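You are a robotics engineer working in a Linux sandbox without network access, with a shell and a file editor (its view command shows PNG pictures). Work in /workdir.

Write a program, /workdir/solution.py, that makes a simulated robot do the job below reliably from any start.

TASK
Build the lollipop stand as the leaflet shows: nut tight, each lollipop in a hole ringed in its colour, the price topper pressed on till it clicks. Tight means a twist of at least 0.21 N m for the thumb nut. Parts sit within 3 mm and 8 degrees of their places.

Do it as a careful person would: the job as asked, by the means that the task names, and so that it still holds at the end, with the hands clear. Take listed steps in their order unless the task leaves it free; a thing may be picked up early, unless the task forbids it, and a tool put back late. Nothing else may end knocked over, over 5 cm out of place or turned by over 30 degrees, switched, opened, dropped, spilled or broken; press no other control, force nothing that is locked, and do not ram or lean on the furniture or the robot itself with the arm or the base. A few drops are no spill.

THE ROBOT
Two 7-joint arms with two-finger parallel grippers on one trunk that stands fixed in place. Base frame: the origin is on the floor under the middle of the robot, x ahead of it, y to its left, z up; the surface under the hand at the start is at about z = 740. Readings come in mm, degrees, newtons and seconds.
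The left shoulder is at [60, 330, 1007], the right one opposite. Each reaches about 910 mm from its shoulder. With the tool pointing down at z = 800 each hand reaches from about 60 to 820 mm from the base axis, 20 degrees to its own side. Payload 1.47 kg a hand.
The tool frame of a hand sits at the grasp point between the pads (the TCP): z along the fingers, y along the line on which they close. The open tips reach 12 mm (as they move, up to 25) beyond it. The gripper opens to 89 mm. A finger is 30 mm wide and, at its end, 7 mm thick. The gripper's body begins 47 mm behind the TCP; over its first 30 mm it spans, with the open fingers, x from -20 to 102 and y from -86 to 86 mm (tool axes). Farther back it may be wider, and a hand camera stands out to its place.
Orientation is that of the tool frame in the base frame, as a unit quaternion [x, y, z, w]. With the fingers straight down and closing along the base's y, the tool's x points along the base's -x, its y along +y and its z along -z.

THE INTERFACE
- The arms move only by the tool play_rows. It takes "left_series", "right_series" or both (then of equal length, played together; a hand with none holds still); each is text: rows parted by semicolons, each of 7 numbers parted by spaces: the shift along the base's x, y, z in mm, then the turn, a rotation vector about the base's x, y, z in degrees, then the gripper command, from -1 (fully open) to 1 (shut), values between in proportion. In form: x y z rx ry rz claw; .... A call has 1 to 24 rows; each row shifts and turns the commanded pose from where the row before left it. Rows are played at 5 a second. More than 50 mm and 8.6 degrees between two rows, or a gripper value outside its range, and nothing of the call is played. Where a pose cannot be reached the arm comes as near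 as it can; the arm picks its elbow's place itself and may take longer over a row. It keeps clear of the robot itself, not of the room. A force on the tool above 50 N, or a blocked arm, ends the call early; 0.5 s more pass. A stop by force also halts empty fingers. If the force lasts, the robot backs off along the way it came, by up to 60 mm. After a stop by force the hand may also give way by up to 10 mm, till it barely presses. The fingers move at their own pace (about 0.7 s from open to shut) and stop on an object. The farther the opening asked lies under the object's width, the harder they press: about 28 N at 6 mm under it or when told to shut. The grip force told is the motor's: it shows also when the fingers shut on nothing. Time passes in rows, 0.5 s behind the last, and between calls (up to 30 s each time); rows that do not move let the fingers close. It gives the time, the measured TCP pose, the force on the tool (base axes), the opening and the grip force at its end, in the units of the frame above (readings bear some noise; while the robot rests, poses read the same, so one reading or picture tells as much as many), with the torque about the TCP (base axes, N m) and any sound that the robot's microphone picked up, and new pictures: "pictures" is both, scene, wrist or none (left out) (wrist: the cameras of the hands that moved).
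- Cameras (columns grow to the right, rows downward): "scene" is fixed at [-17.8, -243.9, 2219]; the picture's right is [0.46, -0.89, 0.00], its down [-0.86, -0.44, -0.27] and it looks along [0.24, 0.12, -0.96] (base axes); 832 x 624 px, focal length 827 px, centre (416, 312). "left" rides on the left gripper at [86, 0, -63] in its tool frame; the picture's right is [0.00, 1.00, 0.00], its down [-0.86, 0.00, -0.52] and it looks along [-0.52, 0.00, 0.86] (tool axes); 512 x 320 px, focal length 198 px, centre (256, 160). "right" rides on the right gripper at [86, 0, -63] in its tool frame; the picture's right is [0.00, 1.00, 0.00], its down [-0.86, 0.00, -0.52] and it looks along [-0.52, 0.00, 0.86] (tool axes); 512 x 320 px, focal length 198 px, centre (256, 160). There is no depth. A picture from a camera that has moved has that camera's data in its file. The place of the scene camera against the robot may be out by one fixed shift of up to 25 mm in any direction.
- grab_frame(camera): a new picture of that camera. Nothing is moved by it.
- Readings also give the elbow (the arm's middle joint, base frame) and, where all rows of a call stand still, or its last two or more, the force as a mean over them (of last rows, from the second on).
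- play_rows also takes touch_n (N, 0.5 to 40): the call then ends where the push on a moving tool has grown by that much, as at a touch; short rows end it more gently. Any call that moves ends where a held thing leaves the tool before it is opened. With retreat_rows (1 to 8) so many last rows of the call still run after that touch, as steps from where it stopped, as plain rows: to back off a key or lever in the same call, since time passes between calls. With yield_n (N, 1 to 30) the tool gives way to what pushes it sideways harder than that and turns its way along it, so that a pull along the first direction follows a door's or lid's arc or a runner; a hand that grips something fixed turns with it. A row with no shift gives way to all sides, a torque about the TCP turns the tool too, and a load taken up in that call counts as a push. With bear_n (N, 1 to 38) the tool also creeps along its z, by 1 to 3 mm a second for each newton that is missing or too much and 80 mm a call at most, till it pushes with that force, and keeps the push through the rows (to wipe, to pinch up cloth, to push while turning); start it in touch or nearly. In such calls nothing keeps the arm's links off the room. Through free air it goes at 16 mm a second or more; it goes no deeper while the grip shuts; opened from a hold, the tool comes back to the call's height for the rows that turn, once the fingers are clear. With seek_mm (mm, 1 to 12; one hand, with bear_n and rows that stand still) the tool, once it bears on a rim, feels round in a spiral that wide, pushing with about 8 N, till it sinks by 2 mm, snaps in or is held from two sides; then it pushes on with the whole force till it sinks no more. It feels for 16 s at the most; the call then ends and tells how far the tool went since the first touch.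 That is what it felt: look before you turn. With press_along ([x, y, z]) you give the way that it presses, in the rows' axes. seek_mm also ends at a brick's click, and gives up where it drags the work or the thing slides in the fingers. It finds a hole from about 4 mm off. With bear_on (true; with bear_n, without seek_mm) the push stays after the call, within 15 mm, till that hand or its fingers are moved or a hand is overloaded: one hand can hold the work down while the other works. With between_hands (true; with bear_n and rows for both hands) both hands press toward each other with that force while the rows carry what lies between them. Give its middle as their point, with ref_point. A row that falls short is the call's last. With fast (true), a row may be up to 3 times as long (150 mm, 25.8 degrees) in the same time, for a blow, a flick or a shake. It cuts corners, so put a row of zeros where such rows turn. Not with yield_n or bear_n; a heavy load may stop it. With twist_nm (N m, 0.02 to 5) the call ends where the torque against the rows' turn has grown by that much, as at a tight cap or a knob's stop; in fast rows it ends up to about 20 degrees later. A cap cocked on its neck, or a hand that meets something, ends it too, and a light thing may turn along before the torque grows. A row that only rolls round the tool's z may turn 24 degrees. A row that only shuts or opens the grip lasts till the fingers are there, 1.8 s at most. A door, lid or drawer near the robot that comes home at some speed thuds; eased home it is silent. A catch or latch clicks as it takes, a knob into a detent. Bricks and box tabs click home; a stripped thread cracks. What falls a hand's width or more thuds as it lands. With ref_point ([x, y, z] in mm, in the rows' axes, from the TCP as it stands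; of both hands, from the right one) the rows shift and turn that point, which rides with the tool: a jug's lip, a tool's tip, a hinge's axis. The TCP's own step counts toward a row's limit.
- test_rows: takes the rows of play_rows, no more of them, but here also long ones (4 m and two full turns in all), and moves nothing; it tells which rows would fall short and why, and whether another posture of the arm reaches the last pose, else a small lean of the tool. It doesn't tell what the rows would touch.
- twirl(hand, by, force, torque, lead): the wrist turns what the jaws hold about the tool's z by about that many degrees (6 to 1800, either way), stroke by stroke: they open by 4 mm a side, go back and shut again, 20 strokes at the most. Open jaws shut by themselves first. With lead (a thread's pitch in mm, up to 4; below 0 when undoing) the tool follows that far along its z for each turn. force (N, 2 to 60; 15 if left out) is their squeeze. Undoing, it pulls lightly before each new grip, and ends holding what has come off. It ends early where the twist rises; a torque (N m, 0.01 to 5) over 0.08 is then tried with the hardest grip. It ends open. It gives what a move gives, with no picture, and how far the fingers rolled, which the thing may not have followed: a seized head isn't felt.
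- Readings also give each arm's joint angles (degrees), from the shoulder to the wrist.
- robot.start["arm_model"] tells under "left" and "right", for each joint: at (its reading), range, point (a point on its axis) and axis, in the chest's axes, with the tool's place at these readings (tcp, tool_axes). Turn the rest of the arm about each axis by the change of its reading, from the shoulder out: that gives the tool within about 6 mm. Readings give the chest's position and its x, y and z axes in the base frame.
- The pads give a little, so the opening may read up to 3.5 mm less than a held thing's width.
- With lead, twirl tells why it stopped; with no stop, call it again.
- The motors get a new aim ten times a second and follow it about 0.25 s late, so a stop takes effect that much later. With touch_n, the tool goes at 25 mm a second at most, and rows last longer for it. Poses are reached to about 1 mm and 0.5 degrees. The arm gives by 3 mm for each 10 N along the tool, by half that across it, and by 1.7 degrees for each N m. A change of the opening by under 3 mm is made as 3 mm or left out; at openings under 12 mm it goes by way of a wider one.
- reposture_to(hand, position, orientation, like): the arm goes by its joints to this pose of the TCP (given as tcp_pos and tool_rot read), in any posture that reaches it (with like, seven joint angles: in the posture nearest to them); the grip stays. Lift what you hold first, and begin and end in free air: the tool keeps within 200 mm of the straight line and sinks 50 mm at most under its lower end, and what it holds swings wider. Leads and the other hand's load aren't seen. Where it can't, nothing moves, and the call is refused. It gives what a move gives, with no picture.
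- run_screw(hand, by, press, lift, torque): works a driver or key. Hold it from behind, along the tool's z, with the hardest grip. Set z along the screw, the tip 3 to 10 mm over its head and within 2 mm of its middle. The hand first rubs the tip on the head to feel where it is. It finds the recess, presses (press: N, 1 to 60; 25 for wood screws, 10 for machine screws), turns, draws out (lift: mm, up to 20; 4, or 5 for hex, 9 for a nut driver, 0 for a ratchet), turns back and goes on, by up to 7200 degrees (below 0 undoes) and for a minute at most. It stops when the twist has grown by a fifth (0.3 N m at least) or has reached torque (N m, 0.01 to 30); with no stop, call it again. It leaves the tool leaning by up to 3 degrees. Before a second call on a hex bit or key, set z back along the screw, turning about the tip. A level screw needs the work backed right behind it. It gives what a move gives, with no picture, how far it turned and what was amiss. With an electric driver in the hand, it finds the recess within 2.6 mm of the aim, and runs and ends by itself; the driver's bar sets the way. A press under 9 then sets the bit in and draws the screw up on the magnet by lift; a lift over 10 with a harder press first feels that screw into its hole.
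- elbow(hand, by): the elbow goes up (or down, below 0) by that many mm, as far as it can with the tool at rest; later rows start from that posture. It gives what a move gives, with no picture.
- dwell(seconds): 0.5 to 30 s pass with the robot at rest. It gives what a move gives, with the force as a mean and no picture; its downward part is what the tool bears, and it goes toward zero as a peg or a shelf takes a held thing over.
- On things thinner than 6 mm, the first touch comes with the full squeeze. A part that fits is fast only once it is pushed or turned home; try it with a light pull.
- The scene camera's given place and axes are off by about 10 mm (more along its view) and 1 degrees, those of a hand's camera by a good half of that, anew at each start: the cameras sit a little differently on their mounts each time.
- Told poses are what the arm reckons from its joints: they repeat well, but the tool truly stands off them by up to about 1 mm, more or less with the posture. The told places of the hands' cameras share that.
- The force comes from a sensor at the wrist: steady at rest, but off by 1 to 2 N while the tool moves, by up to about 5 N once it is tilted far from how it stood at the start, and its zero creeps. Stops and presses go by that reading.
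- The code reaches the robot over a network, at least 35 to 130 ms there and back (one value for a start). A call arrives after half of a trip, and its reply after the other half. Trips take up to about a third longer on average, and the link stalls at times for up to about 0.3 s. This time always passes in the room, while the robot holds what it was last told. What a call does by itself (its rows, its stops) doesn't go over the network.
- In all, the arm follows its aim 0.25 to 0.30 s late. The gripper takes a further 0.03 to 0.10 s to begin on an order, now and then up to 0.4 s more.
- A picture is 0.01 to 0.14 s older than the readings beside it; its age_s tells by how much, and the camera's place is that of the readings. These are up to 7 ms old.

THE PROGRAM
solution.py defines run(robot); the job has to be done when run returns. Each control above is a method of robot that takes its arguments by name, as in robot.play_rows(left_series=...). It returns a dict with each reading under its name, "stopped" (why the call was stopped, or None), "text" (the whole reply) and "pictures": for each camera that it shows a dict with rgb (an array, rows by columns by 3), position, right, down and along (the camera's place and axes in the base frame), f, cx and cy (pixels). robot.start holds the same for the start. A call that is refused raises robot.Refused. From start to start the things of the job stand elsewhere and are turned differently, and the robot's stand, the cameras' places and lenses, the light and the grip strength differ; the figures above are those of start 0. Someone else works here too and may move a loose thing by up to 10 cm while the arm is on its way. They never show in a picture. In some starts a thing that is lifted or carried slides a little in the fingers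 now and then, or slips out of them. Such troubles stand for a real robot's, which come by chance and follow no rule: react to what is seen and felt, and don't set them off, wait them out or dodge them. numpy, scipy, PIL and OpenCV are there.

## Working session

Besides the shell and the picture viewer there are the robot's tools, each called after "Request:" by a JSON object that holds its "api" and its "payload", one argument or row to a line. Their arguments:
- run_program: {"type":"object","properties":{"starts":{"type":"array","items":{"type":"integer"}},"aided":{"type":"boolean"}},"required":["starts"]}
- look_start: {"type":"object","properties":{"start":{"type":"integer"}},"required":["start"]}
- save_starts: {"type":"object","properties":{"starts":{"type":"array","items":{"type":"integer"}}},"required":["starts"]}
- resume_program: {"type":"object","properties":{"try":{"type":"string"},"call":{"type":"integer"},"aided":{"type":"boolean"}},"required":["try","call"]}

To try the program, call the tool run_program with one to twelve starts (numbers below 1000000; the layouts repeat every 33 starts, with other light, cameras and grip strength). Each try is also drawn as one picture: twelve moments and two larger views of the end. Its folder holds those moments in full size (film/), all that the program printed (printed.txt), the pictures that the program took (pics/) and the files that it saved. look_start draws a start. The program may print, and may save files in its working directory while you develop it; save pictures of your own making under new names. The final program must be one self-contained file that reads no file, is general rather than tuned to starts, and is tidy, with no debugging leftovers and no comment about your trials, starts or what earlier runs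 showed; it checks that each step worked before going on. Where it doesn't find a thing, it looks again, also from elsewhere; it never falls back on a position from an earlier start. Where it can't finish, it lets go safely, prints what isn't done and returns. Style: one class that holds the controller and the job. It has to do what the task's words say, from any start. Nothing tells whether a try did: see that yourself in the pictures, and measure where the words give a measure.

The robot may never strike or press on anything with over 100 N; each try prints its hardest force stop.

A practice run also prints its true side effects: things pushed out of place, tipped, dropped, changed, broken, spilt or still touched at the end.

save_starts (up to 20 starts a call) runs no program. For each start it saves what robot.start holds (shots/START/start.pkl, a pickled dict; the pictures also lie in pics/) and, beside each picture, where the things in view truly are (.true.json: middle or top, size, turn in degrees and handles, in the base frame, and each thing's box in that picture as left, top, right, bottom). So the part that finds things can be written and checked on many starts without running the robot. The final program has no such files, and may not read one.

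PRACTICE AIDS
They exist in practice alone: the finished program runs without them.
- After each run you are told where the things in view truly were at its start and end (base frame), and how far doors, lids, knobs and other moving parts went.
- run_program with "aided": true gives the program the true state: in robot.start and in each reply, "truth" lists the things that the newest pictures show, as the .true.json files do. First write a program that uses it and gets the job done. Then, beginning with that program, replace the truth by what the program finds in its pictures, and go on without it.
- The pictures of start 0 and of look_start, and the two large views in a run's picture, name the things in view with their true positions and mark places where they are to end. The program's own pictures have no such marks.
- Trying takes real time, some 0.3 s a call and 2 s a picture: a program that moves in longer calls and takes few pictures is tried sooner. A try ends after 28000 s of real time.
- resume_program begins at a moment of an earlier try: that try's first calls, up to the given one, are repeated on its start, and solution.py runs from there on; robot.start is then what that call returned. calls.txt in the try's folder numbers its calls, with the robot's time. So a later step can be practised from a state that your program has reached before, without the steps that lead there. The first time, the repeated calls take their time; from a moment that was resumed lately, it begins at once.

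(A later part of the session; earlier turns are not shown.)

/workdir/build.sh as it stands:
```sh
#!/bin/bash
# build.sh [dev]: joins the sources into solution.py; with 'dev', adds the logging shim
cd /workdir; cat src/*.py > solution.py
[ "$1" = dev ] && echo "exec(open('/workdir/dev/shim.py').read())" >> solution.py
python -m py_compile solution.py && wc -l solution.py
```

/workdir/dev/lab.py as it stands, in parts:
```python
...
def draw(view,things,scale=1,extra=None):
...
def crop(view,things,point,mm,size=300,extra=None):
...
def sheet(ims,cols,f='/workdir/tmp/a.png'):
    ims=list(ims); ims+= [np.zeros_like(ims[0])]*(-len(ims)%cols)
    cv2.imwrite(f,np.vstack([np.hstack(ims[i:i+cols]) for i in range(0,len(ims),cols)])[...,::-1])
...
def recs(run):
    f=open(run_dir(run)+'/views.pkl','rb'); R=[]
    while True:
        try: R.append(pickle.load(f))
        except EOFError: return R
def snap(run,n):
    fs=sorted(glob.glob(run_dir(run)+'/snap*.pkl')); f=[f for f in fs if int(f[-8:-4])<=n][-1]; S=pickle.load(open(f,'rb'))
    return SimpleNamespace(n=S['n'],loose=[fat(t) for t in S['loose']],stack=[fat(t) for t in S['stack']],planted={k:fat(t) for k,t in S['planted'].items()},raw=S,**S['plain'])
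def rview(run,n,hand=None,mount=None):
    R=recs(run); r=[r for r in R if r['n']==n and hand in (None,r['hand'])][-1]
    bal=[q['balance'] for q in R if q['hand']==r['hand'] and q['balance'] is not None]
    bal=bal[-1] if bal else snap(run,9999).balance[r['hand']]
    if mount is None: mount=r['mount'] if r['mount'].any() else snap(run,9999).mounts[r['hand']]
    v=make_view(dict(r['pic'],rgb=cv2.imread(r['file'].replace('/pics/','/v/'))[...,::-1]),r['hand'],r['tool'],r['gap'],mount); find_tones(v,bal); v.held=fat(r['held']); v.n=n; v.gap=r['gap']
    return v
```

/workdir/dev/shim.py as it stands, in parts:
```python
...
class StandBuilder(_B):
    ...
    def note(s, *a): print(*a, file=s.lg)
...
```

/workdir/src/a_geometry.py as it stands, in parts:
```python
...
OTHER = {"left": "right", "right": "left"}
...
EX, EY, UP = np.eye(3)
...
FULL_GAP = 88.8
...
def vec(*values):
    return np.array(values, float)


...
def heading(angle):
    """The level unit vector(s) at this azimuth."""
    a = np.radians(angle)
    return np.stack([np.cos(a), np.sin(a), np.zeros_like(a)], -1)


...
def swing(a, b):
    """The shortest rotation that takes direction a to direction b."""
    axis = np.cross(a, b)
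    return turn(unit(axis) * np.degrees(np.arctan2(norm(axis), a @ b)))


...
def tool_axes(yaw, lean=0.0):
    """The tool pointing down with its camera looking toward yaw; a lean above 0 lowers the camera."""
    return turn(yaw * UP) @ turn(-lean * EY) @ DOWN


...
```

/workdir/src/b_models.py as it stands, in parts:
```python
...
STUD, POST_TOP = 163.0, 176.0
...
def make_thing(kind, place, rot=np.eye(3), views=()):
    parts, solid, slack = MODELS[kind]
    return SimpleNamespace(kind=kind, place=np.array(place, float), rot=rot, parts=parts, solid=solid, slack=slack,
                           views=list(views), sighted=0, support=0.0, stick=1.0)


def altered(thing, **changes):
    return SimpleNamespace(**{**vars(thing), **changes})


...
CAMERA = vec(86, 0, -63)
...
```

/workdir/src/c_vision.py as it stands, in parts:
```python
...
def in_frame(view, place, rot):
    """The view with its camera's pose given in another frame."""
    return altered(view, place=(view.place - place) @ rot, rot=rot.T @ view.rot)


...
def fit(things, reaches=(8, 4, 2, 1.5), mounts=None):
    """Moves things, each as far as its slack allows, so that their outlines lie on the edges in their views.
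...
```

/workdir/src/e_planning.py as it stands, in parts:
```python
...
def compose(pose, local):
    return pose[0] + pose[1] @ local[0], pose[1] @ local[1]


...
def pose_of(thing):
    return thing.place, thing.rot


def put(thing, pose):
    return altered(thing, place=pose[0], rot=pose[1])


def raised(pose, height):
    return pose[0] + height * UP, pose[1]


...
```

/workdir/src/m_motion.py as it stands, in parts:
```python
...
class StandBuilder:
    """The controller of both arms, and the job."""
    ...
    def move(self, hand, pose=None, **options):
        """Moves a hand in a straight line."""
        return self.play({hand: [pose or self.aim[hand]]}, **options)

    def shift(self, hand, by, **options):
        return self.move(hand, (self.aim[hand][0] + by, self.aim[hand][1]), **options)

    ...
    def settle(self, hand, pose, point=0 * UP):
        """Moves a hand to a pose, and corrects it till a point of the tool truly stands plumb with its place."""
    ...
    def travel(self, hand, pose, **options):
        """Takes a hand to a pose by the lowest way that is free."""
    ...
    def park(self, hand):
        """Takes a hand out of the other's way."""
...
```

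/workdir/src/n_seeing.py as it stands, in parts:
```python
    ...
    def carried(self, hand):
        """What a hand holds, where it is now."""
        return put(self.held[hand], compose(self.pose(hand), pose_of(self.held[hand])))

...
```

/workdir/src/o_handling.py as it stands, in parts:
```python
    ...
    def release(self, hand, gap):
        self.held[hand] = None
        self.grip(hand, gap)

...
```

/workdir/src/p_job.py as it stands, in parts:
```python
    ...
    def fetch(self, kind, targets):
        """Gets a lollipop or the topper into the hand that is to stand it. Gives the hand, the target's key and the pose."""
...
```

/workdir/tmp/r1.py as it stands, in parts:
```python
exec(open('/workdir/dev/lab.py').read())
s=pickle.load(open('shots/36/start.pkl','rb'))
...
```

```bash
cd /workdir; ls runs/018_start42 runs/018_start42/film | head -60; grep -n "crown" -A40 runs/018_start42/log.txt | cut -c1-330 | tail -32; ls tmp/*.png
```

```text
runs/018_start42:
calls.txt
film
film.png
log.txt
pics
printed.txt
snap0000.pkl
snap0006.pkl
snap0026.pkl
snap0044.pkl
snap0062.pkl
snap0078.pkl
snap0093.pkl
snap0110.pkl
snap0134.pkl
snap0159.pkl
snap0184.pkl
snap0215.pkl
snap0238.pkl
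snap0269.pkl
snap0293.pkl
snap0319.pkl
snap0342.pkl
snap0373.pkl
snap0397.pkl
snap0419.pkl
snap0445.pkl
solution.py
v
views.pkl

runs/018_start42/film:
00_0s.png
01_36s.png
02_70s.png
03_95s.png
04_137s.png
05_174s.png
06_294s.png
07_434s.png
08_540s.png
09_668s.png
10_920s.png
11_1063s.png
632-## pick topper[ 722.8 -190.1  753.8] az144 el-6 s0.70 grasp(right [ 717.1 -186.   767. ] lean[0. 0. 0.] yaw144 o44 w25.0 c0.4) @419
633-   420 1009.4  r17  [pic] r [716.1, -185.8, 843.4] g43.9 F[0.4, -0.1, -0.2] J[30, -25, 60] e1153 
634-   421 1010.2  r1   r [717.1, -185.6, 804.2] g43.9 F[0.3, -0.3, 1.9] J[29, -26, 60] e1141 
635-   422 1012.2  r7 touch_n=5  r [716.2, -186.3, 767.5] g43.9 F[0.4, 0.2, -0.2] M[-0.05, 0.06, 0.0] J[28, -27, 60] e1126 
636-   423 1013.6  r2  [pic] r [716.2, -186.5, 767.8] g25.9 F[0.3, -0.1, 0.1] J[28, -27, 60] e1126 
637-   424 1014.7  r2   r [716.4, -186.4, 780.3] g25.9 F[0.3, -0.1, -0.1] J[28, -26, 60] e1132 
638-   425 1015.9  r3   r [715.5, -186.0, 842.8] g25.9 F[0.4, -0.2, -0.6] J[31, -26, 60] e1153 
639-   => pick ['topper[ 7.5 -0.  14. ] az180 el7 s0.68'] cpu0.3
640-## hand_over right 0 pose([ 0.  0. 80.] lean[0. 0. 0.] yaw-0) @425
641-   426 1018.8  r10   r [459.5, -55.5, 876.0] g25.9 F[0.2, 0.2, -0.5] J[81, 44, 70] e1260 
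642-   427 1022.2  r10   l [459.0, 53.8, 954.0] g30.0 F[0.1, -0.2, -0.7] J[13, 64, -22] e1302 
643-   428 1024.0  r2  [pic] l [459.0, 53.8, 954.0] g30.0 F[0.0, -0.3, -0.6] M[-0.05, 0.01, 0.01] J[13, 64, -22] e1302 r [459.4, -55.1, 876.1] g25.9 F[0.2, -0.2, -0.3] M[0.09, 0.02, 0.06] J[81, 44, 70] e1260 
644-   429 1024.9  r1   l [455.6, 35.5, 941.7] g30.0 F[0.2, -0.3, -0.3] J[15, 66, -24] e1301 
645-   430 1027.5  r10 touch_n=4  l [455.3, -1.0, 907.9] g30.0 F[0.0, 0.2, -0.4] M[-0.07, 0.01, 0.01] J[18, 71, -27] e1294 
646-   431 1028.7  r1   l [455.3, -0.8, 908.0] g5.2 F[-0.3, 0.5, -0.4] J[18, 71, -27] e1294 
647-   432 1029.9  r1   r [459.3, -55.2, 876.2] g46.8 F[0.2, 0.2, -0.2] J[81, 44, 70] e1261 
648-   433 1031.1  r3   r [458.8, -99.4, 915.2] g46.8 F[-0.1, 0.1, -0.2] J[96, 41, 72] e1277 
649-   434 1034.0  r11   r [339.1, -459.8, 1031.3] g46.8 F[0.5, 0.0, -0.2] J[136, -34, 31] e1211 
650-   435 1037.7 reposture_to r0   r [340.0, -460.3, 1030.3] g46.8 F[0.0, 0.1, -0.1] M[-0.03, 0.01, -0.01] J[0, 0, -5] e1280 
651-   => hand_over ['topper[ 0.  0. 80.] az0 el-90 s0.68'] cpu0.5
652-   436 1042.5  r20  [pic] l [538.0, 203.3, 1028.3] g4.8 F[0.2, -0.3, -0.2] J[11, 0, -90] e1297 
653-## check_stand left @436
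654-   => check_stand small tier[540.1 204.6 842. ] yaw61.2 s0.77 cpu0.0
655-   437 1044.0  r4   l [541.6, 221.2, 997.8] g4.8 F[0.1, -0.1, -0.5] J[7, 14, -103] e1296 
656-   438 1045.0  r2   l [542.4, 221.7, 997.9] g4.8 F[-0.1, -0.3, -0.5] J[7, 14, -103] e1296 
657-   439 1046.0  r2   l [542.1, 223.4, 997.8] g4.8 F[0.0, -0.6, -0.4] J[7, 14, -104] e1296 
658-   440 1048.6  r11 touch_n=3  l [542.0, 222.9, 984.8] g4.8 F[0.3, -0.3, 0.2] M[0.06, 0.03, 0.01] J[7, 14, -104] e1296 stopped in row 10 (left hand): TOUCH
659-   441 1051.8  r13 bear_n=20 press_along=[0, 0, -1]  l [543.7, 222.4, 977.3] g5.2 F[-1.1, -0.8, 12.6] M[0.05, 0.11, -0.05] J[7, 14, -104] e1295 
660-   442 1055.1  r13 bear_n=38 press_along=[0, 0, -1]  l [544.8, 222.3, 977.3] g5.2 F[-9.4, 1.9, 37.4] M[0.04, 0.76, -0.28] J[7, 14, -105] e1295 
661-   443 1057.1  r1   l [544.6, 222.5, 977.2] g30.0 F[0.1, -0.3, -0.2] J[8, 14, -105] e1295 
662-   444 1058.7  r5  [pic] l [542.0, 223.0, 1011.4] g30.0 F[-0.1, -0.1, -0.6] J[7, 14, -103] e1296 
663-   445 1063.0  r18   l [340.0, 460.1, 1029.5] g30.0 F[-0.2, -0.3, -0.2] J[1, 1, -6] e1280 
tmp/a.png
tmp/b.png
```

```bash
cd /workdir; python - <<'E'
import cv2,numpy as np
ims=[cv2.imread(f'runs/018_start42/v/{n}_left.png') for n in (436,)]
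import glob
print(sorted(glob.glob('runs/018_start42/pics/*'))[-8:])
a=cv2.imread('runs/018_start42/v/436_left.png'); b=cv2.imread(sorted(glob.glob('runs/018_start42/pics/*.png'))[-1])
cv2.imwrite('tmp/a.png',np.vstack([cv2.resize(x,None,fx=2,fy=2,interpolation=cv2.INTER_CUBIC) for x in (a,b)]))
E
tail -5 runs/018_start42/printed.txt
```

```text
['runs/018_start42/pics/476_left.json', 'runs/018_start42/pics/476_left.png', 'runs/018_start42/pics/476_right.json', 'runs/018_start42/pics/476_right.png', 'runs/018_start42/pics/484_left.json', 'runs/018_start42/pics/484_left.png', 'runs/018_start42/pics/492_left.json', 'runs/018_start42/pics/492_left.png']
calls 445 t 1063.0 cpu 52 stack 8 planted 12 tight True clicked False
```

View /workdir/tmp/a.png

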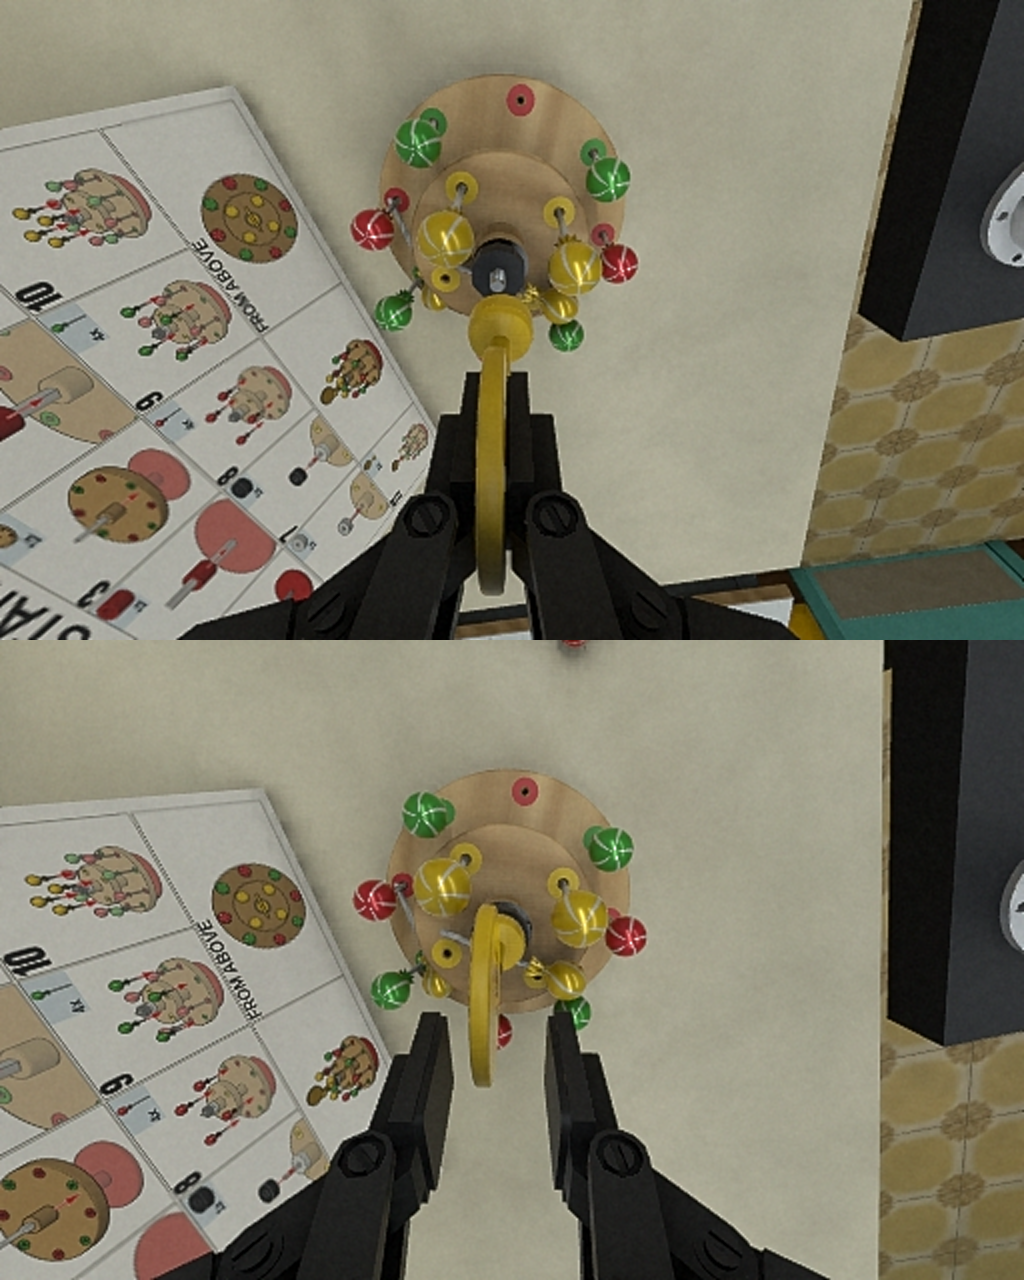

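```bash
cd /workdir; cat > dev/patch.py <<'E'
def _truth(s, tag):
    T = s.state.get('truth') or []
    s.note('TRUTH', tag, len(T), [(t['name'], t['centre'], t.get('size'), {k: v for k, v in t.items() if k not in ('name', 'centre', 'size', 'box')}) for t in T if t['name'] in ('price topper', 'thumb nut')])
def _build(s):
    self = s
    r = s.robot.test_rows(left_series='0 0 10 0 0 0 0; 600 0 0 0 0 0 0; -600 0 0 0 0 0 0; 0 -800 0 0 0 0 0'); s.note('TEST', {k: v for k, v in r.items()})
    r = s.robot.test_rows(left_series='0 0 10 0 0 0 0'); s.note('TEST', {k: v for k, v in r.items()})
    hand, _, pose = self.fetch("topper", lambda: {"stud": self.stack[0].place + STUD * UP})
    self.travel(hand, raised(pose, 45), look=True); _truth(s, 'hover')
    view = self.view(hand)
    held = fit([altered(self.held[hand], views=[in_frame(view, *view.tool)], slack=vec(2, 0.5, 2, 1, 4, 1))], (8, 5, 3, 2))
    s.note('HELD', held.place, held.rot, held.support, s.pose(hand))
    self.held[hand] = held
    rot = swing(pose[1] @ held.rot[:, 2], UP) @ pose[1]
    self.settle(hand, (self.stack[0].place + (POST_TOP + 8) * UP - rot @ held.place, rot), held.place)
    self.move(hand, look=True); self.view(hand); _truth(s, 'over'); s.note('MOUTH', s.carried(hand).place, s.stack[0].place)
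    self.shift(hand, (STUD - POST_TOP - 12) * UP, step=2, touch_n=3, look=True); self.view(hand); _truth(s, 'touch'); s.note('MOUTH', s.carried(hand).place)
    self.move(hand, rest=3, bear_n=8, seek_mm=4, press_along=[0, 0, -1], look=True); self.view(hand); _truth(s, 'seek'); s.note('MOUTH', s.carried(hand).place, s.state['text'], [k for k in s.state])
    for force in (14, 22, 30, 38):
        self.move(hand, rest=12, bear_n=force, press_along=[0, 0, -1], look=True); self.view(hand); _truth(s, force); s.note('MOUTH', s.carried(hand).place)
    self.release(hand, 30)
    self.shift(hand, 60 * UP, step=15, look=True); self.view(hand); _truth(s, 'end')
StandBuilder.build = _build
E
./build.sh dev; ls runs/018_start34/snap*; echo "018_start34 125" > dev/resume.txt
```

```text
1820 solution.py
runs/018_start34/snap0000.pkl
runs/018_start34/snap0007.pkl
runs/018_start34/snap0029.pkl
runs/018_start34/snap0061.pkl
runs/018_start34/snap0077.pkl
runs/018_start34/snap0094.pkl
runs/018_start34/snap0108.pkl
runs/018_start34/snap0125.pkl
runs/018_start34/snap0150.pkl
runs/018_start34/snap0174.pkl
runs/018_start34/snap0204.pkl
runs/018_start34/snap0234.pkl
runs/018_start34/snap0260.pkl
runs/018_start34/snap0285.pkl
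runs/018_start34/snap0309.pkl
runs/018_start34/snap0333.pkl
runs/018_start34/snap0358.pkl
runs/018_start34/snap0383.pkl
runs/018_start34/snap0409.pkl
runs/018_start34/snap0466.pkl
runs/018_start34/snap0492.pkl
```

Request:
{"api": "resume_program", "payload": {
  "try": "018_start34",
  "call": 125,
  "aided": true
}}

```text
start 34: the program ran to its end; ended at 498 s after 32 calls; force stops 0; side effects: none; picture: runs/019_start34/film.png
truly, at the start (base frame, mm): stand foot middle [470.0, 50.0, 828.0], turned -90.0 degrees; large tier middle [445.0, 305.0, 761.0], turned -91.0 degrees; small tier middle [411.0, 514.0, 759.0], turned -110.0 degrees; spacer middle [610.0, 329.0, 751.0], turned -5.0 degrees; spacer middle [610.0, 67.0, 751.0], turned -63.0 degrees; collar middle [539.0, 441.0, 744.0], turned 34.0 degrees; red lollipop middle [294.0, -199.0, 748.0], turned -110.0 degrees; red lollipop middle [629.0, -197.0, 748.0], turned 101.0 degrees; red lollipop middle [391.0, -223.0, 748.0], turned -126.0 degrees; red lollipop middle [583.0, -103.0, 748.0], turned -51.0 degrees; green lollipop middle [303.0, -252.0, 748.0], turned 108.0 degrees; green lollipop middle [455.0, -100.0, 748.0], turned -157.0 degrees; green lollipop middle [428.0, -388.0, 769.0], turned -17.0 degrees; green lollipop middle [334.0, -140.0, 748.0], turned -111.0 degrees; yellow lollipop middle [599.0, -460.0, 748.0], turned -46.0 degrees; yellow lollipop middle [615.0, -272.0, 748.0], turned 69.0 degrees
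truly, at the end (base frame, mm): stand foot middle [470.0, 50.0, 828.0], turned -90.0 degrees; large tier middle [470.0, 50.0, 799.0], turned -91.0 degrees; small tier middle [470.0, 50.0, 861.0], turned -91.0 degrees; collar middle [470.0, 50.0, 884.0], turned 33.0 degrees; red lollipop middle [294.0, -199.0, 748.0], turned -110.0 degrees; red lollipop middle [629.0, -197.0, 748.0], turned 101.0 degrees; red lollipop middle [391.0, -223.0, 748.0], turned -126.0 degrees; red lollipop middle [583.0, -103.0, 748.0], turned -51.0 degrees; green lollipop middle [303.0, -252.0, 748.0], turned 108.0 degrees; green lollipop middle [455.0, -100.0, 748.0], turned -157.0 degrees; green lollipop middle [428.0, -388.0, 769.0], turned -17.0 degrees; green lollipop middle [334.0, -140.0, 748.0], turned -111.0 degrees; yellow lollipop middle [599.0, -460.0, 748.0], turned -46.0 degrees; yellow lollipop middle [615.0, -272.0, 748.0], turned 69.0 degrees; yellow lollipop middle [302.0, -409.0, 748.0], turned -125.0 degrees; yellow lollipop middle [542.0, -460.0, 748.0], turned 130.0 degrees
calls 155 t 498.4 cpu 3 stack 7 planted 0 tight True clicked False
```

```bash
cd /workdir; cut -c1-900 runs/019_start34/log.txt | grep -v "^      " | tail -75
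```

```text
# pick topper[636.5  40.1 752.5] az-60 el-7 s0.65 grasp(right [640.   34.1 766.2] lean[0. 0. 0.] yaw-60 o44 w25.0 c0.4) @125
   126  417.6  r10   l [338.8, 461.1, 1029.8] g43.9 F[-0.2, 0.4, 0.4] J[-12, -7, 2] e1278 
   127  422.1  r19  [pic] r [638.7, 34.3, 841.2] g42.8 F[0.7, 0.5, -0.5] J[24, -20, -79] e1142 
   128  423.2  r1   r [640.2, 34.4, 802.2] g42.8 F[0.8, 0.6, 0.9] J[23, -21, -78] e1130 
   129  425.2  r7 touch_n=5  r [638.6, 33.3, 765.5] g42.8 F[0.4, 0.2, -0.5] M[-0.02, 0.06, 0.02] J[22, -22, -78] e1116 
   130  426.4  r2  [pic] r [638.8, 33.4, 766.6] g25.8 F[0.3, -0.1, 1.4] J[22, -21, -78] e1116 
   131  427.5  r2   r [638.8, 33.7, 778.2] g25.8 F[0.2, 0.3, -0.7] J[22, -21, -78] e1121 
   132  428.7  r3   r [638.8, 33.1, 840.7] g25.8 F[0.2, 0.1, -0.7] J[23, -20, -79] e1142 
   => pick ['topper[ 6.9  0.  14.1] az180 el6 s0.69'] cpu0.2
# hand_over right 0 pose([ 0.  0. 80.] lean[0. 0. 0.] yaw-0) @132
   133  434.5  r24   r [478.4, 264.3, 895.0] g25.8 F[0.8, -0.2, -0.3] J[18, 42, 81] e1206 
   134  435.7  r3   r [458.3, 292.5, 874.6] g25.8 F[0.5, -0.2, -0.5] J[21, 53, 93] e1191 
   135  438.6  r7   l [457.0, 403.4, 952.9] g29.9 F[1.9, -0.2, 2.3] J[-33, 42, -49] e1292 
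   136  440.4  r2  [pic] l [458.0, 403.1, 953.0] g29.9 F[1.9, -0.2, 2.2] M[0.27, 0.19, -0.22] J[-32, 42, -49] e1291 r [458.2, 292.2, 874.4] g25.8 F[0.4, -0.1, -0.4] M[0.01, 0.03, 0.09] J[21, 53, 93] e1191 
   137  441.2  r1   l [454.6, 391.7, 945.0] g29.9 F[1.9, 0.0, 2.3] J[-32, 43, -47] e1294 
   138  444.1  r11 touch_n=4  l [455.8, 354.0, 912.1] g29.9 F[1.8, -0.2, 2.3] M[0.29, 0.18, -0.22] J[-29, 46, -48] e1294 
   139  445.3  r1   l [455.7, 354.0, 911.8] g4.8 F[1.5, -0.2, 2.3] J[-29, 46, -48] e1294 
   140  446.3  r1   r [458.0, 292.1, 874.6] g46.9 F[0.4, -0.1, -0.3] J[21, 54, 93] e1191 
   141  447.6  r3   r [458.2, 247.7, 914.3] g46.9 F[0.5, -0.2, -0.2] J[22, 56, 91] e1229 
   142  453.1  r19   r [337.4, -460.6, 1029.9] g46.9 F[0.4, 0.3, -0.4] J[-20, -12, 7] e1271 
   => hand_over ['topper[ 0.  0. 80.] az0 el-90 s0.69'] cpu0.8
   143  457.4  r18  [pic] l [469.1, 49.8, 1029.1] g4.8 F[-0.3, 0.2, 0.0] J[5, 0, -85] e1296 
TRUTH hover 16 []
HELD [ 0.   0.  77.9] [[-1.   0.   0.3]
 [ 0.   1.  -0. ]
 [-0.3 -0.  -1. ]] 0.4222222222222222 (array([ 469.1,   49.8, 1029.1]), array([[-0.5, -0.9, -0. ],
   144  458.8  r4   l [479.0, 67.7, 1000.5] g4.8 F[0.3, 0.3, 0.7] J[1, 16, -100] e1296 
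   145  459.8  r2   l [479.0, 67.8, 1000.2] g4.8 F[0.2, 0.3, 0.7] J[1, 16, -100] e1296 
   146  460.8  r2   l [480.1, 67.6, 1000.3] g4.8 F[0.3, 0.3, 0.6] J[1, 16, -100] e1296 
   147  461.8  r2  [pic] l [480.0, 67.6, 1000.3] g4.8 F[0.3, 0.3, 0.8] J[1, 16, -100] e1296 
TRUTH over 16 []
MOUTH [470.6  49.9 925. ] [470.3  49.8 740. ]
   148  464.5  r14 touch_n=3 [pic] l [480.0, 67.8, 984.6] g4.8 F[0.7, 0.8, 1.0] M[0.01, 0.04, -0.03] J[1, 16, -101] e1295 stopped in row 10 (left hand): TOUCH
TRUTH touch 16 []
MOUTH [470.8  50.4 909.3]
   149  481.7  r4 bear_n=8 seek_mm=4 press_along=[0, 0, -1] [pic] l [479.3, 68.0, 981.9] g4.8 F[1.1, -0.8, 10.4] M[-0.05, -0.08, 0.01] J[2, 16, -102] e1296 the left tool went since the first touch: [-1.5, 0.2, -2.7]
TRUTH seek 16 []
MOUTH [470.5  50.  906.6] t: 481.7
left_tcp_pos: [479.3, 68.0, 981.9]
left_tool_rot: [-0.489, 0.863, -0.073, -0.107]
left_ft_force: [1.1, -0.8, 10.4]
left_mean force: [-0.35, 0.23, 8.51]
left_moment: [-0.05, -0.08, 0.01]
left_finger_gap: 4.8
left_gripper_force: 26.5
left_joint angles: [23.6, 4.1, 2.1, 110.7, 16.2, 66.3, -102.0]
left_elbow: [126.0, 299.1, 1296.1]
right_tcp_pos: [337.3, -460.6, 1030.0]
right_tool_rot: [0.985, -0.175, 0.001, -0.001]
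right_ft_force: [0.4, 0.1, -0.5]
right_mean force: [0.4, 0.13, -0.5]
right_moment: [-0.01, 0.06, 0.01]
right_finger_gap: 46.9
right_gripper_force: 0.1
right_joint angles: [0.9, -36.7, -20.0, 136.9, -11.9, 78.3, 7.4]
right_elbow: [-74.9, -349.7, 1271.0]
left joints allow a turn about the tool's z of: [70.0, -270.0]
the left tool went since the first touch: [-1.5, 0.2, -2.7]
chest position: [-0.0, 0.1, 1007.1]
chest axes: [[1.0, 0.0, 0.0002], [0.0, 1.0, 0.0], [-0.0002, 0.0, 1.0]] ['stopped', 'text', 't', 'left_tcp_pos', 'left_tool_rot', 'left_ft_force', 'left_moment', 'left_finger_gap', 'left_gripper_force', 'left_joint angles', 'left_elbow', 'right_tcp_pos', 'right_tool_rot', 'right_ft_force', 'right_moment', 'right_finger_gap', 'right_gripper_force', 'right_joint angles', 'right_elbow', "left joints allow a turn about the tool's z of", 'chest position', 'chest axes', 'truth', 'pictures', 'arm_model', "right joints allow a turn about the tool's z of", 'left_mean force', 'right_mean force', 'stopped in row 10 (left hand)', 'the left tool went since the first touch']
   150  485.0  r13 bear_n=14 press_along=[0, 0, -1] [pic] l [479.1, 68.1, 981.9] g4.8 F[0.9, -1.7, 14.6] M[-0.13, -0.06, 0.02] J[2, 16, -102] e1296 
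TRUTH 14 16 []
MOUTH [470.5  50.1 906.6]
   151  488.2  r13 bear_n=22 press_along=[0, 0, -1] [pic] l [479.6, 67.9, 981.8] g4.8 F[-2.2, 0.0, 22.5] M[-0.03, 0.18, -0.05] J[2, 16, -102] e1296 
TRUTH 22 16 []
MOUTH [470.9  49.8 906.6]
   152  491.4  r13 bear_n=30 press_along=[0, 0, -1] [pic] l [480.0, 67.7, 981.7] g4.8 F[-4.7, 1.3, 30.3] M[0.08, 0.41, -0.12] J[2, 16, -102] e1295 
TRUTH 30 16 []
MOUTH [471.3  49.6 906.5]
   153  494.8  r13 bear_n=38 press_along=[0, 0, -1] [pic] l [480.0, 67.6, 981.6] g5.1 F[-5.9, 2.3, 37.8] M[0.17, 0.53, -0.13] J[2, 16, -102] e1295 
TRUTH 38 16 []
MOUTH [471.4  49.6 906.3]
   154  496.8  r1   l [480.4, 67.4, 981.4] g29.9 F[0.2, 0.5, 0.9] J[2, 16, -102] e1295 
   155  498.4  r5  [pic] l [477.0, 70.4, 1016.3] g29.9 F[0.2, 0.4, 1.0] J[2, 15, -100] e1297 
TRUTH end 16 []
```

```bash
cd /workdir; grep "^TEST" runs/019_start34/log.txt | cut -c1-1500; cat > tmp/t1.py <<'E'
exec(open('/workdir/dev/lab.py').read())
ims=[]
for n,h in ((136,'left'),(136,'right'),(143,'left'),(147,'left'),(153,'left'),(155,'left')):
    v=rview('019',n,h)
    T=[] if v.held is None else [put(v.held,compose(v.tool,pose_of(v.held)))]
    ims.append(draw(v,T,2)[100:,212:812])
sheet(ims,3)
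E
python tmp/t1.py
```

```text
TEST {'stopped': None, 'text': 'left hand would fall short: row 2, 3, 4 (row 2: the arm is stretched; short by 379.0 mm and 0.0 degrees; no clear posture reaches the last pose from here)', 'left hand would fall short': 'row 2, 3, 4 (row 2: the arm is stretched; short by 379.0 mm and 0.0 degrees; no clear posture reaches the last pose from here)', 'truth': [{'name': 'stand foot', 'centre': [470.0, 50.0, 828.0], 'size': [136.0, 136.0, 176.0], 'yaw': -90.0, 'tilt': 0, 'foot_top_z': [740.0, 916.0]}, {'name': 'large tier', 'centre': [470.0, 50.0, 799.0], 'size': [184.0, 184.0, 42.0], 'yaw': -91.0, 'tilt': 0, 'foot_top_z': [778.0, 820.0]}, {'name': 'small tier', 'centre': [470.0, 50.0, 861.0], 'size': [112.0, 112.0, 38.0], 'yaw': -91.0, 'tilt': 0, 'foot_top_z': [842.0, 880.0]}, {'name': 'spacer', 'centre': [469.0, 50.0, 767.0], 'size': [30.0, 30.0, 22.0], 'yaw': -6.0, 'tilt': 0, 'foot_top_z': [756.0, 778.0]}, {'name': 'spacer', 'centre': [470.0, 50.0, 831.0], 'size': [30.0, 30.0, 22.0], 'yaw': -83.0, 'tilt': 0, 'foot_top_z': [820.0, 842.0]}, {'name': 'collar', 'centre': [470.0, 50.0, 884.0], 'size': [32.0, 32.0, 9.0], 'yaw': 33.0, 'tilt': 0, 'foot_top_z': [880.0, 889.0]}, {'name': 'red lollipop', 'centre': [294.0, -199.0, 748.0], 'size': [25.0, 25.0, 95.0], 'yaw': -110.0, 'tilt': 83, 'foot_top_z': [729.0, 767.0]}, {'name': 'red lollipop', 'centre': [629.0, -197.0, 748.0], 'size': [25.0, 25.0, 95.0], 'yaw': 101.0, 'tilt': 83, 'foot_top_z': [729.0, 767.0]}, {'name': 'red lollipop', '
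TEST {'stopped': None, 'text': 'every row is in reach', 'every row is in reach': '', 'truth': [{'name': 'stand foot', 'centre': [470.0, 50.0, 828.0], 'size': [136.0, 136.0, 176.0], 'yaw': -90.0, 'tilt': 0, 'foot_top_z': [740.0, 916.0]}, {'name': 'large tier', 'centre': [470.0, 50.0, 799.0], 'size': [184.0, 184.0, 42.0], 'yaw': -91.0, 'tilt': 0, 'foot_top_z': [778.0, 820.0]}, {'name': 'small tier', 'centre': [470.0, 50.0, 861.0], 'size': [112.0, 112.0, 38.0], 'yaw': -91.0, 'tilt': 0, 'foot_top_z': [842.0, 880.0]}, {'name': 'spacer', 'centre': [469.0, 50.0, 767.0], 'size': [30.0, 30.0, 22.0], 'yaw': -6.0, 'tilt': 0, 'foot_top_z': [756.0, 778.0]}, {'name': 'spacer', 'centre': [470.0, 50.0, 831.0], 'size': [30.0, 30.0, 22.0], 'yaw': -83.0, 'tilt': 0, 'foot_top_z': [820.0, 842.0]}, {'name': 'collar', 'centre': [470.0, 50.0, 884.0], 'size': [32.0, 32.0, 9.0], 'yaw': 33.0, 'tilt': 0, 'foot_top_z': [880.0, 889.0]}, {'name': 'red lollipop', 'centre': [294.0, -199.0, 748.0], 'size': [25.0, 25.0, 95.0], 'yaw': -110.0, 'tilt': 83, 'foot_top_z': [729.0, 767.0]}, {'name': 'red lollipop', 'centre': [629.0, -197.0, 748.0], 'size': [25.0, 25.0, 95.0], 'yaw': 101.0, 'tilt': 83, 'foot_top_z': [729.0, 767.0]}, {'name': 'red lollipop', 'centre': [391.0, -223.0, 748.0], 'size': [25.0, 25.0, 95.0], 'yaw': -126.0, 'tilt': 83, 'foot_top_z': [729.0, 767.0]}, {'name': 'red lollipop', 'centre': [583.0, -103.0, 748.0], 'size': [25.0, 25.0, 95.0], 'yaw': -51.0, 'tilt': 82, 'foot_top_z': [729.0, 767.0]}, {
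```

View /workdir/tmp/a.png

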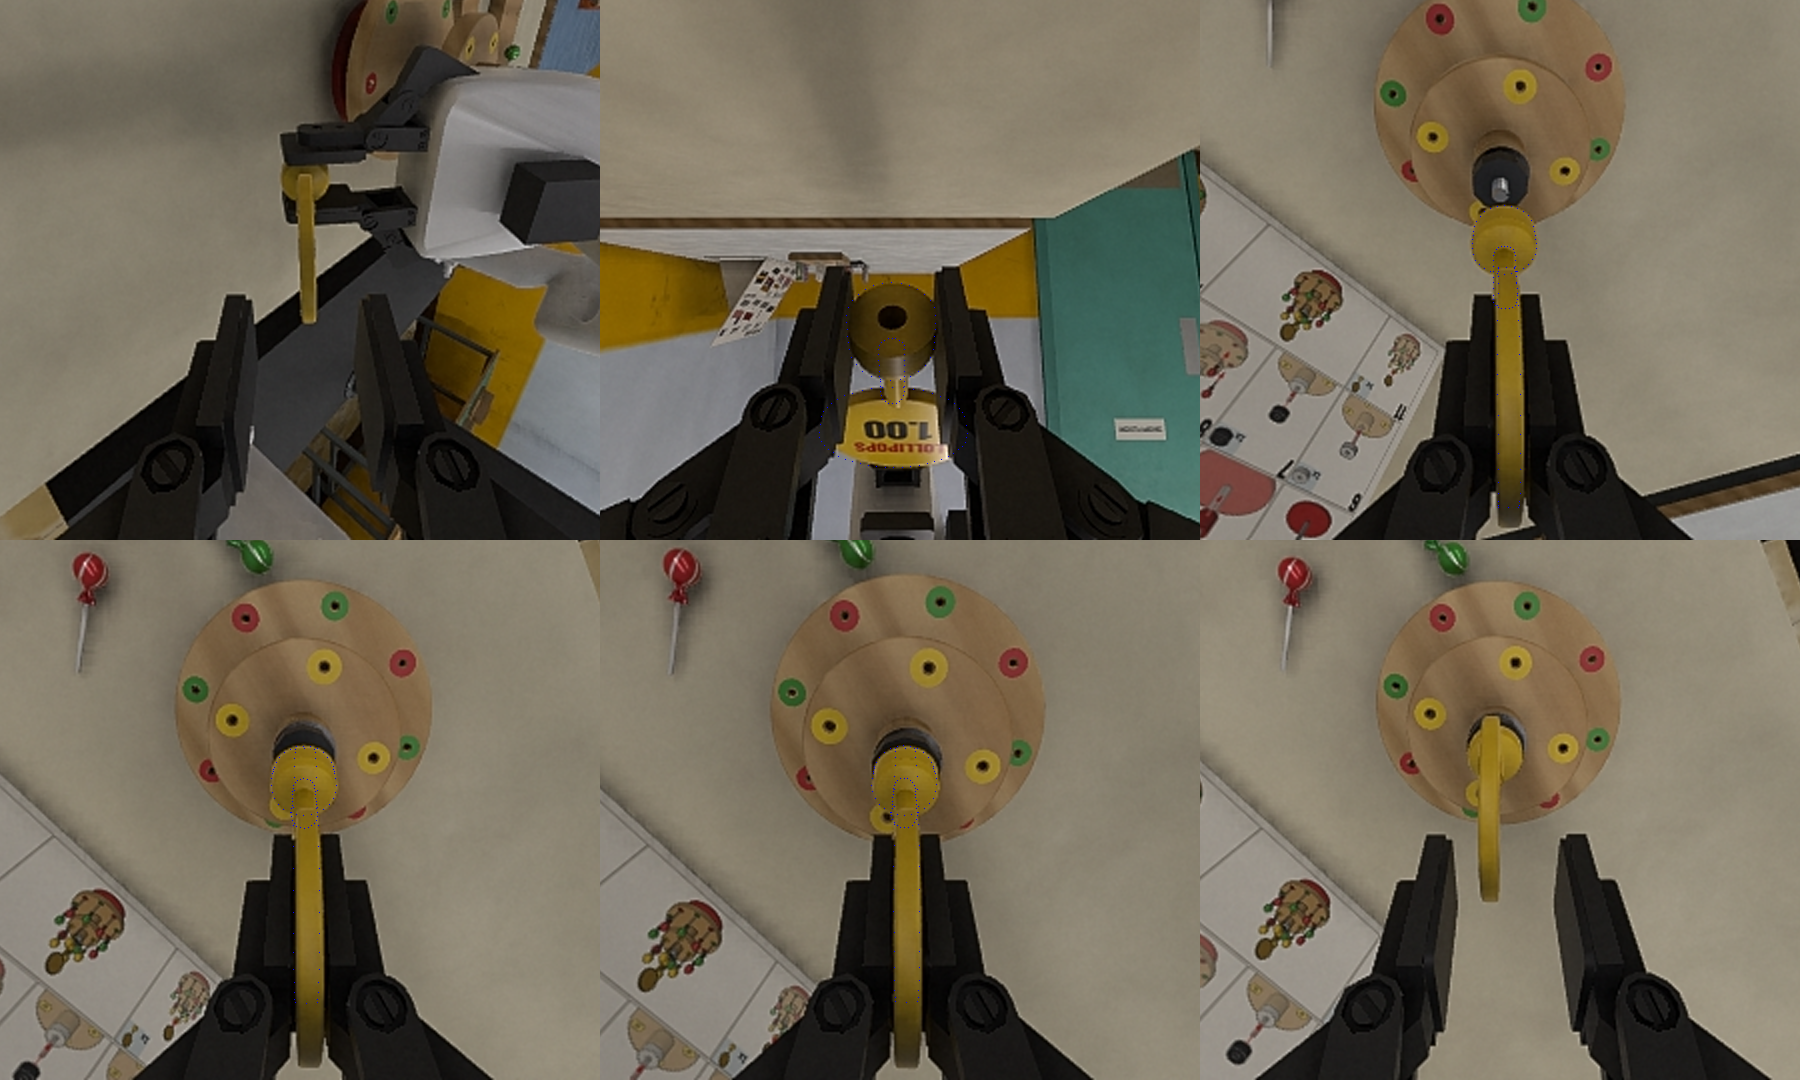

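```bash
cd /workdir; cat > dev/patch.py <<'E'
def _truth(s, tag):
    T = s.state.get('truth') or []
    s.note('TRUTH', tag, len(T), [{k: v for k, v in t.items() if k not in ('box',)} for t in T if t['name'] in ('price topper', 'thumb nut')])
def _build(s):
    self = s
    axis = s.stack[0].place
    s.stack.append(make_thing('topper', axis + 163 * UP))
    for hand, yaws in (('left', (0, -30, -60, -100)), ('right', (30, 60, 90))):
        s.park(OTHER[hand]); s.gap[hand] = FULL_GAP
        for yaw in yaws:
            for lean, z in ((62, 235),):
                rot = tool_axes(yaw, lean)
                pose = (axis + z * UP - 175 * heading(yaw) - rot @ CAMERA, rot)
                try: s.travel(hand, pose, look=True)
                except Setback as e: s.note('no', e); continue
                s.view(hand); _truth(s, (hand, yaw))
StandBuilder.build = _build
E
echo "019_start34 155" > dev/resume.txt; tail -3 runs/019_start34/calls.txt
```

```text
155 494.8 s play_rows
156 496.8 s play_rows
157 498.4 s play_rows
```

Request:
{"api": "resume_program", "payload": {
  "try": "019_start34",
  "call": 157,
  "aided": true
}}

```text
start 34: the program ran to its end; ended at 547 s after 13 calls; force stops 0; side effects: none; picture: runs/020_start34/film.png
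truly, at the start (base frame, mm): stand foot middle [470.0, 50.0, 828.0], turned -90.0 degrees; large tier middle [445.0, 305.0, 761.0], turned -91.0 degrees; small tier middle [411.0, 514.0, 759.0], turned -110.0 degrees; spacer middle [610.0, 329.0, 751.0], turned -5.0 degrees; spacer middle [610.0, 67.0, 751.0], turned -63.0 degrees; collar middle [539.0, 441.0, 744.0], turned 34.0 degrees; red lollipop middle [294.0, -199.0, 748.0], turned -110.0 degrees; red lollipop middle [629.0, -197.0, 748.0], turned 101.0 degrees; red lollipop middle [391.0, -223.0, 748.0], turned -126.0 degrees; red lollipop middle [583.0, -103.0, 748.0], turned -51.0 degrees; green lollipop middle [303.0, -252.0, 748.0], turned 108.0 degrees; green lollipop middle [455.0, -100.0, 748.0], turned -157.0 degrees; green lollipop middle [428.0, -388.0, 769.0], turned -17.0 degrees; green lollipop middle [334.0, -140.0, 748.0], turned -111.0 degrees; yellow lollipop middle [599.0, -460.0, 748.0], turned -46.0 degrees; yellow lollipop middle [615.0, -272.0, 748.0], turned 69.0 degrees
truly, at the end (base frame, mm): large tier middle [470.0, 50.0, 799.0], turned -91.0 degrees; small tier middle [470.0, 50.0, 861.0], turned -91.0 degrees; collar middle [470.0, 50.0, 884.0], turned 33.0 degrees; red lollipop middle [294.0, -199.0, 748.0], turned -110.0 degrees; red lollipop middle [629.0, -197.0, 748.0], turned 101.0 degrees; red lollipop middle [391.0, -223.0, 748.0], turned -126.0 degrees; red lollipop middle [583.0, -103.0, 748.0], turned -51.0 degrees; green lollipop middle [303.0, -252.0, 748.0], turned 108.0 degrees; green lollipop middle [455.0, -100.0, 748.0], turned -157.0 degrees; green lollipop middle [428.0, -388.0, 769.0], turned -17.0 degrees; green lollipop middle [334.0, -140.0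, 748.0], turned -111.0 degrees; yellow lollipop middle [599.0, -460.0, 748.0], turned -46.0 degrees; yellow lollipop middle [615.0, -272.0, 748.0], turned 69.0 degrees; yellow lollipop middle [302.0, -409.0, 748.0], turned -125.0 degrees; yellow lollipop middle [542.0, -460.0, 748.0], turned 130.0 degrees; thumb nut middle [470.0, 50.0, 896.0], turned -137.0 degrees
calls 168 t 546.6 cpu 4 stack 8 planted 0 tight True clicked False
```

```bash
cd /workdir; cut -c1-420 runs/020_start34/log.txt; cat > tmp/t2.py <<'E'
exec(open('/workdir/dev/lab.py').read())
ims=[]
S=snap('020',9999)
for r in recs('020'):
    v=rview('020',r['n'],r['hand'])
    ims.append(crop(v,[],S.stack[0].place+200*UP,75,420,extra=S.stack[0].place+np.outer(np.arange(149,270,7),UP)))
sheet(ims,4)
E
python tmp/t2.py
```

```text
   156  502.5  r13  [pic] l [391.7, 50.0, 1021.5] g88.7 F[-0.4, -0.3, 0.3] J[43, -58, -79] e1261 
TRUTH ('left', 0) 16 []
   157  504.8  r7  [pic] l [402.5, 89.0, 1021.4] g88.7 F[0.5, -0.7, 1.2] J[39, -64, -107] e1243 
TRUTH ('left', -30) 16 []
   158  511.0  r24   l [311.6, 105.8, 1155.2] g88.7 F[1.5, -0.6, 1.9] J[23, -103, 125] e1213 
   159  513.6  r19  [pic] l [349.8, 112.6, 1126.6] g88.7 F[1.3, -0.7, 2.0] J[38, -90, 176] e1214 left hand out of reach, approached as far as the arm can: row 9 (row 9: joint 7 at its end (1 is at the shoulder); short by 12.0 mm and 8.0 degrees)
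no the left hand did not get where it was sent (None)
   160  514.4  r17  [pic] l [350.7, 112.2, 1125.7] g88.7 F[1.2, -0.5, 2.2] J[38, -90, 176] e1216 left hand out of reach, approached as far as the arm can: row 1 (row 1: joint 7 at its end (1 is at the shoulder); short by 9.0 mm and 4.0 degrees)
no the left hand did not get where it was sent (None)
   161  517.0  r9   l [339.7, 460.5, 1030.5] g88.7 F[-0.6, 0.4, 0.1] J[68, -168, 161] e1298 
   162  521.9 reposture_to r0   l [340.1, 460.0, 1030.5] g88.7 F[-0.4, 0.2, 0.4] M[-0.03, -0.05, -0.02] J[0, 0, -5] e1280 
   163  528.7  r24   r [381.5, -131.7, 1155.1] g88.4 F[0.1, 0.2, -0.4] J[-14, -26, -89] e1225 
   164  531.9  r13  [pic] r [400.1, 9.5, 1022.0] g88.4 F[0.0, 0.4, -0.6] J[-2, -115, -59] e1299 
TRUTH ('right', 30) 16 [{'name': 'thumb nut', 'centre': [470.0, 50.0, 896.0], 'size': [30.0, 30.0, 15.0], 'yaw': -137.0, 'tilt': 0, 'foot_top_z': [889.0, 904.0]}]
   165  538.0  r24   r [305.2, -5.6, 1154.9] g88.4 F[0.1, 0.1, -0.3] J[13, 5, 6] e1227 
   166  543.6  r24   r [429.8, -20.0, 1021.8] g88.4 F[0.2, 0.1, -0.2] J[0, 106, 64] e1299 
   167  544.4  r1  [pic] r [429.8, -19.8, 1022.2] g88.4 F[0.2, 0.2, -0.2] J[0, 106, 64] e1299 
TRUTH ('right', 60) 16 [{'name': 'thumb nut', 'centre': [470.0, 50.0, 896.0], 'size': [30.0, 30.0, 15.0], 'yaw': -137.0, 'tilt': 0, 'foot_top_z': [889.0, 904.0]}]
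   168  546.6  r7  [pic] r [468.8, -31.3, 1021.8] g88.4 F[0.4, -0.1, -0.1] J[-16, 74, 63] e1303 
TRUTH ('right', 90) 16 [{'name': 'thumb nut', 'centre': [470.0, 50.0, 896.0], 'size': [30.0, 30.0, 15.0], 'yaw': -137.0, 'tilt': 0, 'foot_top_z': [889.0, 904.0]}]
```

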